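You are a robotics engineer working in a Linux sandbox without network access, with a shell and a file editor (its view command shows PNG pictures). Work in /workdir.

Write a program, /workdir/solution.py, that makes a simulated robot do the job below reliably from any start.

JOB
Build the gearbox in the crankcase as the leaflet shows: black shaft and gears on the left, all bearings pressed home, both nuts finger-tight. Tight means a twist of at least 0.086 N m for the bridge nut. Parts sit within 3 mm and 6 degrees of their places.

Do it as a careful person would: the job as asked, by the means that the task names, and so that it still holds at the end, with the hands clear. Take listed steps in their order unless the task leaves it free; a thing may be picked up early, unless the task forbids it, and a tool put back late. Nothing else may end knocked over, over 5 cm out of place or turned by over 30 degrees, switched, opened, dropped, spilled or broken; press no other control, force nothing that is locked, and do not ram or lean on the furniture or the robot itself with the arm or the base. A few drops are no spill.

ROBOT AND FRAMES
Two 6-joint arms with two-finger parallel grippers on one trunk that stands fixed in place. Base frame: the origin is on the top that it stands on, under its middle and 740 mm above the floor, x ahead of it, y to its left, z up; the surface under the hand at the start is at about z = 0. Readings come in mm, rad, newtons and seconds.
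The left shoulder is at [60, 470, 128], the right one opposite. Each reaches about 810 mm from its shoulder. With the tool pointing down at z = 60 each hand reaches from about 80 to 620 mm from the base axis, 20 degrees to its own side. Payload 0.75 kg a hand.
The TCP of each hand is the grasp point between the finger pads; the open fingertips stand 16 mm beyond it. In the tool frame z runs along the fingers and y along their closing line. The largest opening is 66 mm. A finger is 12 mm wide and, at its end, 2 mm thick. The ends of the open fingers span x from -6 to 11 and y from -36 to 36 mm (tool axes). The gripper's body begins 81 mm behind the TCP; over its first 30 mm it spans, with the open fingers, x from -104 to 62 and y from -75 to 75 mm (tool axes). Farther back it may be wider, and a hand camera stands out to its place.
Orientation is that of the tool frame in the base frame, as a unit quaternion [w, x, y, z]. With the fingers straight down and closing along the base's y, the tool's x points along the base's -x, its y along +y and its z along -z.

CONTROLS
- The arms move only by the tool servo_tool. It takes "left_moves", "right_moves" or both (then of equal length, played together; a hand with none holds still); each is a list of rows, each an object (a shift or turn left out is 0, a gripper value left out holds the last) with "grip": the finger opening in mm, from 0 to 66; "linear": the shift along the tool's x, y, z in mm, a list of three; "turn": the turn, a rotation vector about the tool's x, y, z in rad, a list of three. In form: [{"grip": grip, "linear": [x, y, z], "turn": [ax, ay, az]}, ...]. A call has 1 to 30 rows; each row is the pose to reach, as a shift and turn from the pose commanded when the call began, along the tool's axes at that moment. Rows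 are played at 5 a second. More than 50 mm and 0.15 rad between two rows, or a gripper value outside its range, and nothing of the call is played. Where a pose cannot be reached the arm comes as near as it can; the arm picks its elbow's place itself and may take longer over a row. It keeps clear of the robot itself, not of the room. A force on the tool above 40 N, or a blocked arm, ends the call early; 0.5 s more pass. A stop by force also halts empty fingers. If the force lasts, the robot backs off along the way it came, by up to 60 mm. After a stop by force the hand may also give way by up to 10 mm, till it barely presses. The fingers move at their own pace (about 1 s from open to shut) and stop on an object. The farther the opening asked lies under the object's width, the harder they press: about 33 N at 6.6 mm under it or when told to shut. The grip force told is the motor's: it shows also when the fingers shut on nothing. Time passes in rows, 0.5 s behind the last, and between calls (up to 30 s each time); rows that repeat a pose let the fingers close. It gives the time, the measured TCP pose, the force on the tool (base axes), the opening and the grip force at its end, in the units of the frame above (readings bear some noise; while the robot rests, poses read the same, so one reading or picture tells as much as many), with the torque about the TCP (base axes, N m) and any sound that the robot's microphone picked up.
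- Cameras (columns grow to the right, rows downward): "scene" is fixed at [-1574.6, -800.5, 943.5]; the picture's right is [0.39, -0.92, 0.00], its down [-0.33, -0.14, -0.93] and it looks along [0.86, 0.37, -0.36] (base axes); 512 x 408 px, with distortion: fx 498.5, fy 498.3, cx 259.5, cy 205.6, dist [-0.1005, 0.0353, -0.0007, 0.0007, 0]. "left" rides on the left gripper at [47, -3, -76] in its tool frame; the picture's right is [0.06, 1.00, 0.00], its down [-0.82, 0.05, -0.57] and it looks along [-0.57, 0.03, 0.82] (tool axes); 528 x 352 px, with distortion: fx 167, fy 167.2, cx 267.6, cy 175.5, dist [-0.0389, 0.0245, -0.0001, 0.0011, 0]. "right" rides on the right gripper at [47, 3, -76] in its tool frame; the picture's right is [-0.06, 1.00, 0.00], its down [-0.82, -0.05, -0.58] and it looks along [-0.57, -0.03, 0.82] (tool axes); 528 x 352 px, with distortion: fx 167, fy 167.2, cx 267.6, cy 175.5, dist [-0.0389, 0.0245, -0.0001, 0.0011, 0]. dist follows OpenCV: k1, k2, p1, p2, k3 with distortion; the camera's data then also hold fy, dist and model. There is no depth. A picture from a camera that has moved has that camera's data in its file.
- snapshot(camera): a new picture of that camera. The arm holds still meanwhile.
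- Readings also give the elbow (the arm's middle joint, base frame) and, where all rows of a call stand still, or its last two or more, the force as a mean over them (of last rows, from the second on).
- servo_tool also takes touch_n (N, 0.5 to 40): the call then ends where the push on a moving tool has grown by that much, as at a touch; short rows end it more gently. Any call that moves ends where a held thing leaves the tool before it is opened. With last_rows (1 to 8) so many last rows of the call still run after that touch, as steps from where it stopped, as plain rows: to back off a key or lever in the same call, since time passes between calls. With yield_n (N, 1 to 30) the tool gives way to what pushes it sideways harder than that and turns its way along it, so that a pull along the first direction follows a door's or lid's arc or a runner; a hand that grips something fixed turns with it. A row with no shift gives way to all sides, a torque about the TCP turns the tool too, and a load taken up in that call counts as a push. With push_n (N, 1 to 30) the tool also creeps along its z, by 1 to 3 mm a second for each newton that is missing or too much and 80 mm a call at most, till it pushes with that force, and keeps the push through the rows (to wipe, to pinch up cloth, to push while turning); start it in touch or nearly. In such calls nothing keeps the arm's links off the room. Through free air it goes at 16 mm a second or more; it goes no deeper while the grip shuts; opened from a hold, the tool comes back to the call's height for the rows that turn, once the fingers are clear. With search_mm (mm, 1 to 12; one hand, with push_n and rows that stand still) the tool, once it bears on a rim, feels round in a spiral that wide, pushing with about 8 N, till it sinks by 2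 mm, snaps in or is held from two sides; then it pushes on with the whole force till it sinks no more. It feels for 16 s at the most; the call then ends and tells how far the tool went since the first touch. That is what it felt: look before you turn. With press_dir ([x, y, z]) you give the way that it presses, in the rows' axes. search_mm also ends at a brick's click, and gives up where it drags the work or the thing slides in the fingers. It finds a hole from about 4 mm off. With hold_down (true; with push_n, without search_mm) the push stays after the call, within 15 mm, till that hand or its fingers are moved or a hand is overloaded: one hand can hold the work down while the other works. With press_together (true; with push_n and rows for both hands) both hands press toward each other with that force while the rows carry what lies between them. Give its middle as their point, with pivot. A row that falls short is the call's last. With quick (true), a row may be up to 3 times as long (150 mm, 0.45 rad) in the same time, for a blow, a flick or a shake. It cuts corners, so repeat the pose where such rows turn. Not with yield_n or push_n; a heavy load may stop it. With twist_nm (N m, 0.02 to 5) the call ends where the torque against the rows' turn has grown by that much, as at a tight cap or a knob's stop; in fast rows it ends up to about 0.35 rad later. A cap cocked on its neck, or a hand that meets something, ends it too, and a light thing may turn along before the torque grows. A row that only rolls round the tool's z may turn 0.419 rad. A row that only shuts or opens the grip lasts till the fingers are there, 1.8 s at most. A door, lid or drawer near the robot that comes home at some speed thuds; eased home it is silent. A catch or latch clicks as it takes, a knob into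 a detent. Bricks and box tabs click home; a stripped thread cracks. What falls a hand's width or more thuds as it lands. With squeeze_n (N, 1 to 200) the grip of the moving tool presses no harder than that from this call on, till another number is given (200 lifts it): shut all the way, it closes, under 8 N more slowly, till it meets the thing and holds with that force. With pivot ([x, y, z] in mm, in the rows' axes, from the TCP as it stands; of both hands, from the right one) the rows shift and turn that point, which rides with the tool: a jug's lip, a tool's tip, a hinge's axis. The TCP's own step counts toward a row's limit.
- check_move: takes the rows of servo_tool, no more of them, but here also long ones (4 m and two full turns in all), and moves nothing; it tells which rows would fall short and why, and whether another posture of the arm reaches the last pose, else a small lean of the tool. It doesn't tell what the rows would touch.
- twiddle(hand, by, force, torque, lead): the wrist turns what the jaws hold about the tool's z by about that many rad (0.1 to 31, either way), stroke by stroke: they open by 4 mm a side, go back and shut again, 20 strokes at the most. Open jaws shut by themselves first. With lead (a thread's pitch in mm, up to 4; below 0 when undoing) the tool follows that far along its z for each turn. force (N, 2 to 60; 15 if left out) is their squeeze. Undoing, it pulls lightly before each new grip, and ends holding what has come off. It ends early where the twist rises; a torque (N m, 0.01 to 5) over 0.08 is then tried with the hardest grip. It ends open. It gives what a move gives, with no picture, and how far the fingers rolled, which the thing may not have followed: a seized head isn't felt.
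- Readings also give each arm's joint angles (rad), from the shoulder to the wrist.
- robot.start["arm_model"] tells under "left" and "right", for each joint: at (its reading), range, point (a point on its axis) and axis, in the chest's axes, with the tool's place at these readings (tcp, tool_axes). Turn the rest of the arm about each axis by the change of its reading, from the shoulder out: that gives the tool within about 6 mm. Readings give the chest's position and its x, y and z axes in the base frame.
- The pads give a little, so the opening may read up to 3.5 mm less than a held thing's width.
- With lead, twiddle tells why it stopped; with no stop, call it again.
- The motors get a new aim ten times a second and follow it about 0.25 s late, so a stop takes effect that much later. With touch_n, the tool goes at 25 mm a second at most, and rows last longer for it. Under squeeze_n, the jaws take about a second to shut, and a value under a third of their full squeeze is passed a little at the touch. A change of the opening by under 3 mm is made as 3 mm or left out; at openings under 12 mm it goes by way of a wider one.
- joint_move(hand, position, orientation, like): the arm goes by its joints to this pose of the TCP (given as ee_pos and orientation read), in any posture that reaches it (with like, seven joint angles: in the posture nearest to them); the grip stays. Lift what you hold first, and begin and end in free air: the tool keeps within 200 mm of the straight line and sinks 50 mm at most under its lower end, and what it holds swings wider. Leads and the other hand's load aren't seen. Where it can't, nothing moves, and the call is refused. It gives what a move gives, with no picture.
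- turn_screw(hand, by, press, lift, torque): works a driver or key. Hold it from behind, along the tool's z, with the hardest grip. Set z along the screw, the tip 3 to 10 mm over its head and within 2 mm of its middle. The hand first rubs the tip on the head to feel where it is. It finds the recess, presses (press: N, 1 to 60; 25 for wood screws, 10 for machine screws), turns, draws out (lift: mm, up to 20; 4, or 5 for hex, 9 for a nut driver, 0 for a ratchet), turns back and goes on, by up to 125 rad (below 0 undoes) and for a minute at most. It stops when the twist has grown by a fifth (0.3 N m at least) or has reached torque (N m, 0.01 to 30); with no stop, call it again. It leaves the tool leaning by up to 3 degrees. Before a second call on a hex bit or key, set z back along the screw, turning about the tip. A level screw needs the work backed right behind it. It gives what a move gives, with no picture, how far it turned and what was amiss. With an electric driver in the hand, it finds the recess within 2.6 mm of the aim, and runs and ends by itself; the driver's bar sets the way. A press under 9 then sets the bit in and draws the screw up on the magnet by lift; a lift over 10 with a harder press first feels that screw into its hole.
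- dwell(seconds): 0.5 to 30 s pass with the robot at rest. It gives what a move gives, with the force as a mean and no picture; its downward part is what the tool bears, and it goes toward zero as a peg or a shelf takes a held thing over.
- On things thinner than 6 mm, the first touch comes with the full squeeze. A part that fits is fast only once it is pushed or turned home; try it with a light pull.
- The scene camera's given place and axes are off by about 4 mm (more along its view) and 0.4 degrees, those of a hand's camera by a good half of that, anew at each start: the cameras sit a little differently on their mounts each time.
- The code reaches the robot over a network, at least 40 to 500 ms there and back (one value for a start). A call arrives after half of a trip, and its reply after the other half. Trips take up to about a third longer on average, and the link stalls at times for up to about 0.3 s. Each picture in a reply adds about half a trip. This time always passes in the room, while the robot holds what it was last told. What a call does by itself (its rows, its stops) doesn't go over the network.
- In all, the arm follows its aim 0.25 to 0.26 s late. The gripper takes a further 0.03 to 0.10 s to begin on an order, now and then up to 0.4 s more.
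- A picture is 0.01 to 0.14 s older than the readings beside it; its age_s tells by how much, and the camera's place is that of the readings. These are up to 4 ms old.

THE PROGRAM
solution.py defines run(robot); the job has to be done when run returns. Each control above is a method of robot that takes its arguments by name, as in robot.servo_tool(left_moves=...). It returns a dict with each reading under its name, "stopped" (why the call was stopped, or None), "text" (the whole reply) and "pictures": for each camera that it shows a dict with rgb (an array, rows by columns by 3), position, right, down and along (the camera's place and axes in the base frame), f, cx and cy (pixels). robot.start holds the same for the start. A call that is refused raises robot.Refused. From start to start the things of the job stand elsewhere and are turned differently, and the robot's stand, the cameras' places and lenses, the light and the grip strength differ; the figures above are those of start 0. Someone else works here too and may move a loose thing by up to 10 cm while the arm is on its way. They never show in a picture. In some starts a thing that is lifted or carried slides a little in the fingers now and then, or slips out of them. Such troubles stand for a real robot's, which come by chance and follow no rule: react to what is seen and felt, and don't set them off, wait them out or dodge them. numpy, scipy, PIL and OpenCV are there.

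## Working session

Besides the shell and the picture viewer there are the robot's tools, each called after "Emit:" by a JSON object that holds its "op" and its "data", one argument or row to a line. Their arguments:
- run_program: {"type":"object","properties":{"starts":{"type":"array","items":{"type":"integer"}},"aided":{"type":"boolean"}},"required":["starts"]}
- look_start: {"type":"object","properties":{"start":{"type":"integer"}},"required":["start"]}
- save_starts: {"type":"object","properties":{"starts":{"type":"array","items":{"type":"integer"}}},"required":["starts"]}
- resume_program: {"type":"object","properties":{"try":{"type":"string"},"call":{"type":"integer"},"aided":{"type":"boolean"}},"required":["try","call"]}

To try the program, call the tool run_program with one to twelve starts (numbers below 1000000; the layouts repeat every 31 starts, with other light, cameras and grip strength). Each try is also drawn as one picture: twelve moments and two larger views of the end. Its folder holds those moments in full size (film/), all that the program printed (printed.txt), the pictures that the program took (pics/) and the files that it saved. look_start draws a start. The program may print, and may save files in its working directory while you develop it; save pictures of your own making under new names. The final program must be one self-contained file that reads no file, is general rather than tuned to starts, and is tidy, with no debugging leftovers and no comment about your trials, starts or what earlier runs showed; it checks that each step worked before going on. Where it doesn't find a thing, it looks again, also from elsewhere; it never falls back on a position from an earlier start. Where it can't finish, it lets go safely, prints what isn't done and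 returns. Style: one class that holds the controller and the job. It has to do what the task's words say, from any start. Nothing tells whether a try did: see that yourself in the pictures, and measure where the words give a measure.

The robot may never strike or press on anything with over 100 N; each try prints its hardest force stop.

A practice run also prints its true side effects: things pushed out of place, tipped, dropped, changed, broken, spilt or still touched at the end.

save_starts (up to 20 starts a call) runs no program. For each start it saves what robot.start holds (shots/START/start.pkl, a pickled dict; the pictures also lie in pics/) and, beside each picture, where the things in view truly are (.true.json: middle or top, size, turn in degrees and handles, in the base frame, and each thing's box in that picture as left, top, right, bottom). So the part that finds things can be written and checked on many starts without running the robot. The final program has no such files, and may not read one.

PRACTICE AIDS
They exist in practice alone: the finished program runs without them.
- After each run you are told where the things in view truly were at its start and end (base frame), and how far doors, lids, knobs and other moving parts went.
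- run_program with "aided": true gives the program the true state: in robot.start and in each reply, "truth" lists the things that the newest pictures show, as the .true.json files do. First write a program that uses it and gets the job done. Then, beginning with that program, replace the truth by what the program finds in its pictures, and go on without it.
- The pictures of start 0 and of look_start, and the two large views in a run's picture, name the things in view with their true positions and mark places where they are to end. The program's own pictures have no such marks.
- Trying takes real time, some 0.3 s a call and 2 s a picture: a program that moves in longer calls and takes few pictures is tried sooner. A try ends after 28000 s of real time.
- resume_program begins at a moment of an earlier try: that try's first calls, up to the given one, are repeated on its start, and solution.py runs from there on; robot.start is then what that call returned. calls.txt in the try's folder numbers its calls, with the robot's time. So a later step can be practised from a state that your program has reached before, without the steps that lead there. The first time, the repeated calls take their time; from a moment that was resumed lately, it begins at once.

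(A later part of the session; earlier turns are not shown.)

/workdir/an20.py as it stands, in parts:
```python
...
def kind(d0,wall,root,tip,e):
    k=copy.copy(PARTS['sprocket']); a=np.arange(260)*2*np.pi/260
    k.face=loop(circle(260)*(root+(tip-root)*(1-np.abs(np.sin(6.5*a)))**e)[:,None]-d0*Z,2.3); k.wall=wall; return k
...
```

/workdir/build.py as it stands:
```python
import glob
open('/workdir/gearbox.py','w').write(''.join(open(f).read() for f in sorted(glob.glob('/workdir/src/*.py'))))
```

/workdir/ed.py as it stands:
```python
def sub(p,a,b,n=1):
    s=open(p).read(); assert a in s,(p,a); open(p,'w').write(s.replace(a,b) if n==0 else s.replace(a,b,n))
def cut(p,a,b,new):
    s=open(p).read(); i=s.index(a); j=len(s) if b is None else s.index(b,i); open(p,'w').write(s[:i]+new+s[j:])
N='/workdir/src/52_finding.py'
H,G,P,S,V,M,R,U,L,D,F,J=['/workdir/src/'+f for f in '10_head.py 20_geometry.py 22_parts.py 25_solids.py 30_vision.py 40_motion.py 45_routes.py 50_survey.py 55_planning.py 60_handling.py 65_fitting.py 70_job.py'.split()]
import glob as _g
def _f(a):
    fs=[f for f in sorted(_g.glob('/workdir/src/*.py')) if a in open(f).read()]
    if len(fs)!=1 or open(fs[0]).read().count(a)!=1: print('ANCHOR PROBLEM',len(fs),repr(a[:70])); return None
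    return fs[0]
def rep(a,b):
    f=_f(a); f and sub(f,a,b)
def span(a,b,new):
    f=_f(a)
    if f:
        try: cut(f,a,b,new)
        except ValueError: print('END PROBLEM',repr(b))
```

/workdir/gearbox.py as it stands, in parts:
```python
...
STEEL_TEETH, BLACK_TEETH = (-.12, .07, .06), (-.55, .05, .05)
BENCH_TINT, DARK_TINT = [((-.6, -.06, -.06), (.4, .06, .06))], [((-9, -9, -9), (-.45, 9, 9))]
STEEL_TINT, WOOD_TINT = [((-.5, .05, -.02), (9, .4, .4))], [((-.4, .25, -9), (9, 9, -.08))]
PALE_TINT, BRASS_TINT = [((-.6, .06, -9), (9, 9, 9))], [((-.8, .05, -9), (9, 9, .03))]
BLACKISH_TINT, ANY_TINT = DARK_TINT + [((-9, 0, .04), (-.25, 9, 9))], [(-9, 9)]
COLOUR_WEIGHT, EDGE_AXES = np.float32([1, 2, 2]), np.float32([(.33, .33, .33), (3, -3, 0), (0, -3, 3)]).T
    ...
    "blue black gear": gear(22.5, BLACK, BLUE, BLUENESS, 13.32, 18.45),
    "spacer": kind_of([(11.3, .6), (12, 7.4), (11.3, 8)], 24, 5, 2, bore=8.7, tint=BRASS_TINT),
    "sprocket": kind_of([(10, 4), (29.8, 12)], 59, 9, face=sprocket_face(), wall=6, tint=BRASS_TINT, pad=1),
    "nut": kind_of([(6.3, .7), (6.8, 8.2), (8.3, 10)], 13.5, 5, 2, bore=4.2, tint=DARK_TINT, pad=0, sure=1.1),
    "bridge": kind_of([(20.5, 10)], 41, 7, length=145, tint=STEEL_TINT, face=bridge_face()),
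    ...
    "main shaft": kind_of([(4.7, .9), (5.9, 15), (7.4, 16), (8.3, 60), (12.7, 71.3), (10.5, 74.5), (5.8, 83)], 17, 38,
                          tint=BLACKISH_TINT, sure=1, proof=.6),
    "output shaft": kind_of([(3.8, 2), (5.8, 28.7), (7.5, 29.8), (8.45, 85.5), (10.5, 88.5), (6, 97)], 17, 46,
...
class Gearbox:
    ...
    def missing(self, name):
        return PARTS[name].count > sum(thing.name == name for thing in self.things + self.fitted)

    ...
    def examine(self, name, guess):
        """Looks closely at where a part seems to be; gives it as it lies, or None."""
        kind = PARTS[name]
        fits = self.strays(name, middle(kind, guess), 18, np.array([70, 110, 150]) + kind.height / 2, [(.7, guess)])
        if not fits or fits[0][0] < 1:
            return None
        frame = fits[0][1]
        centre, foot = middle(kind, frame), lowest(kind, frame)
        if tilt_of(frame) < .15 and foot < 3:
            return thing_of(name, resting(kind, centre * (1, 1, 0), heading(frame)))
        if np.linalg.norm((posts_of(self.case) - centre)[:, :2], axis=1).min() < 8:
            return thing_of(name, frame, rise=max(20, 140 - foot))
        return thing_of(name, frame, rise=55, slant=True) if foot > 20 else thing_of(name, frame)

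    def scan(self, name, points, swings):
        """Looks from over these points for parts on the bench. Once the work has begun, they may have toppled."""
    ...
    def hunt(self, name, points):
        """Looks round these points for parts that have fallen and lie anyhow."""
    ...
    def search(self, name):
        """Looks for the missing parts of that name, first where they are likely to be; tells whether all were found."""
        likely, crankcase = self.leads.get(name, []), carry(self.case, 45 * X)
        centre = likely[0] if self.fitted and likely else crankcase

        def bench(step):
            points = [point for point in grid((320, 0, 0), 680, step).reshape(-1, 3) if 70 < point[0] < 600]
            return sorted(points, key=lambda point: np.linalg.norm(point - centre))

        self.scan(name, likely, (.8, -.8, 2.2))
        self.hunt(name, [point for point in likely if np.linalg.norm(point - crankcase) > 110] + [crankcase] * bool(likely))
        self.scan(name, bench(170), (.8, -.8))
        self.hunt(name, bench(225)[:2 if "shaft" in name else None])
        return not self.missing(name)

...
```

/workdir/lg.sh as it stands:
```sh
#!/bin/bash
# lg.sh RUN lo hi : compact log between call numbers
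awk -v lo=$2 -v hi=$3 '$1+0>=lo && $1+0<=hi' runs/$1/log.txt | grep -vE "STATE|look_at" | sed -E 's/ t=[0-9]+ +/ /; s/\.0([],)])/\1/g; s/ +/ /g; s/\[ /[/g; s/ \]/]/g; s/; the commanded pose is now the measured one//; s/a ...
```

```bash
cd /workdir; cat > e2.py <<'E'
from ed import *
rep('2, bore=4.2, tint=DARK_TINT, pad=0, sure=1.1)','2, bore=3.8, tint=DARK_TINT, pad=0, sure=1)')
rep('24, 5, 2, bore=8.7, tint=BRASS_TINT)','24, 5, 2, bore=8.7, tint=BRASS_TINT, sure=.84)')
rep('[((-9, -9, -9), (-.45, 9, 9))]\n','[((-9, -9, .03), (-.3, 9, 9))]\n')
rep('BLACKISH_TINT, ANY_TINT = DARK_TINT + [((-9, 0, .04), (-.25, 9, 9))], [(-9, 9)]','BLACK_TINT, ANY_TINT = [((-9, -9, -9), (-.45, 9, 9)), ((-9, 0, .04), (-.25, 9, 9))], [(-9, 9)]')
rep('tint=BLACKISH_TINT','tint=BLACK_TINT')
rep('if not fits or fits[0][0] < 1:','if not fits or fits[0][0] < kind.sure:')
span('        self.scan(name, likely, (.8, -.8, 2.2))','        return not self.missing(name)','''        near = [point for point in likely if np.linalg.norm(point - crankcase) > 110] + [crankcase] * bool(likely)
        self.scan(name, likely, (.8, -.8, 2.2))
        self.hunt(name, near if self.fitted else [])
        self.scan(name, bench(170), (.8, -.8))
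        self.hunt(name, ([] if self.fitted else near) + bench(225)[:2 if "shaft" in name else None])
''')
E
python3 e2.py; python3 build.py; L=$(grep -n "BEGIN fit spacer" runs/056_start69/log.txt | cut -d: -f2 | cut -d' ' -f1 | tr '\n' ' '); echo $L; set -- $L; ./lg.sh 056_start69 $1 $(($1+260)) 135 | sed -E 's/\(\[[0-9, -]+, 4\], [0-9]+, [-0-9]+\),? ?//' | head -90
```

```text
453 476 509 511 550 640
453 inspect (([0.2, 0.2, 0.2]), 'tilt 1')
453 OK fit blue black gear 21 cpu 2 [([276, 171, 85], 0, -23)]
453 BEGIN fit spacer -21
453 take left spacer [485.9 498.6 4.] tilt 0 yaw -0 grip yaw 0.00 lean 0.00
461 width 22.7
463 held [0.2 -0. -0.] [-0. -0.7 0.] mid [3.1 -20.3 136.9] [([279, 130, 137], 2, 1)]
473 sink to 0.7 of 0.5 [-0.5 0.8 5.] [-0.4 -0.3]
476 inspect (([0. , -0. , 0.7]), 'tilt 0')
476 OK fit spacer -21 cpu 2 [([276, 129, 95], 0, 0)]
476 BEGIN fit spacer 21
476 take left spacer [442.6 248.2 4.] tilt 0 yaw 0 grip yaw 0.52 lean 0.00
484 width 23.0
486 held [0.2 0. -0.] [0. -1.1 0.] mid [-0.2 19.6 130.6] [([275, 170, 130], 1, -81), ([276, 129, 95], 0, 0)]
493 sink to 9.2 of 0.5 [-1.9 0.4 10.6] [0. -0.6]
495 held [1. 0. 0.4] [0.3 4.9 0.] mid [-0.4 22. 112.8] [([276, 171, 110], 7, -80), ([276, 129, 95], 0, 0)]
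500 sink to 7.8 of 0.5 [0.9 -1.5 11.1] [0.8 -1.]
502 held [-0.3 -0.1 0.1] [0.4 9.9 -0.] mid [0.4 20.7 115.5] [([277, 170, 113], 12, -79), ([276, 129, 95], 0, 0)]
503 FAILURE the spacer does not go in [([278, 169, 127], 12, -79), ([276, 129, 95], 0, 0)]
503 put_down left spacer [120. 180. 4.] tilt 0 yaw 102
505 held [-0.1 0. -0.1] [0. 0.7 0.] mid [-160.1 30.4 40.5] [([116, 178, 38], 3, -112), ([276, 129, 95], 0, 0)]
507 sink to 2.6 of 0.3 [-0.1 1.6 10.9] [-0.2 -1.5]
509 BEGIN fit spacer 21
509 take left spacer [119.7 178.5 4.] tilt 0 yaw 102 grip yaw 2.88 lean 0.00
511 FAILURE the spacer is not where it was [([276, 129, 95], 0, 0)]
511 BEGIN fit spacer 21
511 scan spacer 1
530 strays 518 spacer [119.7 178.5 45.4] 125 cpu 30 1.31 [119.7 176.7 5.9] tilt 31 yaw -135 ; 1.11 [120. 176.4 7.5] tilt 83 yaw -176 ; 
541 strays 530 spacer [119.7 176.7 5.9] 18 cpu 3 1.04 [120. 176.6 5.9] tilt 32 yaw 159 ; 0.80 [119.7 174.9 7.] tilt 41 yaw -46 ; 0.65 [
541 take left spacer [120. 176.6 5.9] tilt 32 yaw 159 grip yaw 0.79 lean 0.00
547 STOPPED servo_tool stopped in row 2 (left hand): the force on the tool passed its limit at 40 N (the readings are from after the st
550 FAILURE the spacer could not be picked up []
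550 BEGIN fit spacer 21
550 scan spacer 1
565 strays 554 spacer [125.5 164.1 4.] 18 cpu 3 1.02 [126. 164.6 4.7] tilt 8 yaw 162 ; 0.95 [124.5 164.7 4.8] tilt 80 yaw -176 ; 0.67 [
565 take left spacer [126. 164.6 4.] tilt 0 yaw 162 grip yaw 1.83 lean 0.00
572 width 23.0
574 held [1.6 -0. -0.8] [0.1 -1.4 0.] mid [-0.4 21.3 127.6] [([275, 171, 127], 0, -81), ([276, 129, 95], 0, 0)]
581 sink to 6.5 of 0.5 [-1.8 1.7 10.7] [0.4 -0.9]
583 held [-0. 0. -0.] [0. 0.6 0.] mid [1.7 18.6 113.7] [([277, 169, 114], 6, -80), ([276, 129, 95], 0, 0)]
590 sink to 6.8 of 0.5 [0.1 1.3 10.5] [0.6 -1.1]
592 held [0.2 -0. -1.1] [0.3 5. 0.] mid [1.2 19.2 118.4] [([277, 169, 117], 7, -80), ([276, 129, 95], 0, 0)]
598 sink to 9.0 of 0.5 [1.2 -3.1 5.2] [0.2 0.2]
600 held [0.1 0. -0.] [-0. 0.1 0.] mid [1.8 20.6 117.9] [([278, 170, 117], 4, -80), ([276, 129, 95], 0, 0)]
607 sink to 7.6 of 0.5 [1.2 -1.2 11.1] [1.3 -2.2]
609 held [0. 0. -0.] [0. 0.7 0.] mid [0.9 19.7 116.9] [([277, 169, 116], 3, -80), ([276, 129, 95], 0, 0)]
614 sink to 8.2 of 0.5 [-0.5 0.8 9.3] [-0.1 -1.7]
616 held [-0. -0. 0.] [0. 0.8 -0.] mid [2. 19. 117.4] [([278, 169, 116], 6, -80), ([276, 129, 95], 0, 0)]
623 sink to 6.5 of 0.5 [-0.5 1.8 13.1] [1.2 -0.6]
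625 held [-0.2 0.1 -0.7] [-0. 6.8 0.] mid [0.9 19.5 113.4] [([277, 169, 112], 11, -79), ([276, 129, 95], 0, 0)]
631 sink to 8.7 of 0.5 [-0.9 1.1 10.] [0.9 -1.1]
633 held [-0.2 -0. -0.2] [0.3 6.2 -0.1] mid [1.5 18.6 115.3] [([278, 168, 114], 9, -79), ([276, 129, 95], 0, 0)]
634 FAILURE the spacer does not go in [([278, 167, 127], 9, -79), ([276, 129, 95], 0, 0)]
634 put_down left spacer [120. 180. 4.] tilt 0 yaw 102
636 held [-0.1 -0. -0.1] [0. 0.5 -0.] mid [-162.4 32.5 41.8] [([113, 180, 40], 3, -111), ([276, 129, 95], 0, 0)]
638 sink to 3.9 of 2.9 [0.4 8.3 12.9] [1.4 0.5]
640 BEGIN fit spacer 21
640 take left spacer [121.5 180.5 4.] tilt 0 yaw 102 grip yaw 2.88 lean 0.00
648 width 22.7
650 held [1.5 0.1 -1.1] [-0.1 -1.3 0.] mid [-2.8 24.4 128.] [([273, 174, 128], 0, -80), ([276, 129, 95], 0, 0)]
658 sink to 0.8 of 0.5 [-0.2 -0.4 6.] [-0.5 0.4]
661 inspect (([0. , 0. , 0.5]), 'tilt 0')
661 OK fit spacer 21 cpu 1 [([276, 171, 95], 0, -80), ([276, 129, 95], 0, 0)]
661 BEGIN fit bridge 0
661 take right bridge [223.4 -358. 5.] tilt 0 yaw 4 grip yaw 0.00 lean -0.15
669 width 40.3
669 put_down right bridge [150. 0. 5.] tilt 0 yaw 129
671 held [0.1 0.2 -0.1] [0.1 -0.1 -0.1] mid [-131.2 -145.5 29.] [([146, 5, 29], 1, 130)]
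675 sink to 1.2 of -0.5 [-0.4 0.4 1.9] [0.7 -0.9]
677 take left bridge [150.7 -1. 5.] tilt 0 yaw 129 grip yaw -3.14 lean 0.00
685 width 40.3
687 held [1.4 0. -1.1] [0.1 -0. 0.1] mid [2.6 1.6 148.3] [([278, 152, 148], 1, 90)]
698 sink to 0.6 of 0.5 [1. -2.2 2.9] [-0.3 0.2]
699 held [0.1 0. -0.1] [0. -0.7 0.1] mid [0.8 -0.5 105.5] [([276, 150, 105], 0, 90)]
702 inspect (([-0.1, -0.3, 1.]), 'tilt 0')
702 OK fit bridge 0 cpu 3 [([276, 150, 105], 0, 90)]
702 BEGIN fit small bearing -21
702 take left small bearing [450.5 636.4 4.] tilt 0 yaw 0 grip yaw 0.52 lean 0.00
710 width 26.9
713 held [1.1 0. 1.5] [-0.3 3.9 0.] mid [-1.3 -15.9 143.5] [([274, 133, 142], 4, 80)]
```

```bash
cd /workdir && ls && wc -l src/*
```

```text
__pycache__
an1.py
an10.py
an11.py
an12.py
an13.py
an14.py
an15.py
an16.py
an2.py
an20.py
an21.py
an3.py
an4.py
an5.py
an6.py
an7.py
an8.py
an9.py
ba0.py
ba1.py
ba2.py
ba3.py
build.py
dev.py
dev0.py
devrun.py
drop.py
dry.py
e1.py
e2.py
ed.py
ex.py
exp_bearing.py
gearbox.py
geo.py
inj.py
lg.sh
lint.py
lst.py
mont.py
off.py
pics
rd.py
runs
shots
slips.py
solution.py
src
src_v1
src_v2
src_v3
src_v4
src_v5
src_v6
src_v7
st.py
st2.py
start0
t.py
t1.py
t2.py
t3.py
t_a.py
t_b.py
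t_b2.py
t_board.py
t_c.py
t_case.py
t_case2.py
t_d.py
t_det.py
t_exp.py
t_g.py
t_good.py
t_h.py
t_hand.py
t_insp.py
t_ms.py
t_prof.py
t_s.py
t_sc.py
t_tint.py
tx.py
v
vw.py
    92 src/10_head.py
   163 src/20_geometry.py
    99 src/22_parts.py
   170 src/25_solids.py
   531 src/30_vision.py
   124 src/40_motion.py
    79 src/45_routes.py
   111 src/50_survey.py
   181 src/52_finding.py
   113 src/55_planning.py
   163 src/60_handling.py
   157 src/65_fitting.py
    62 src/70_job.py
  2045 total
```

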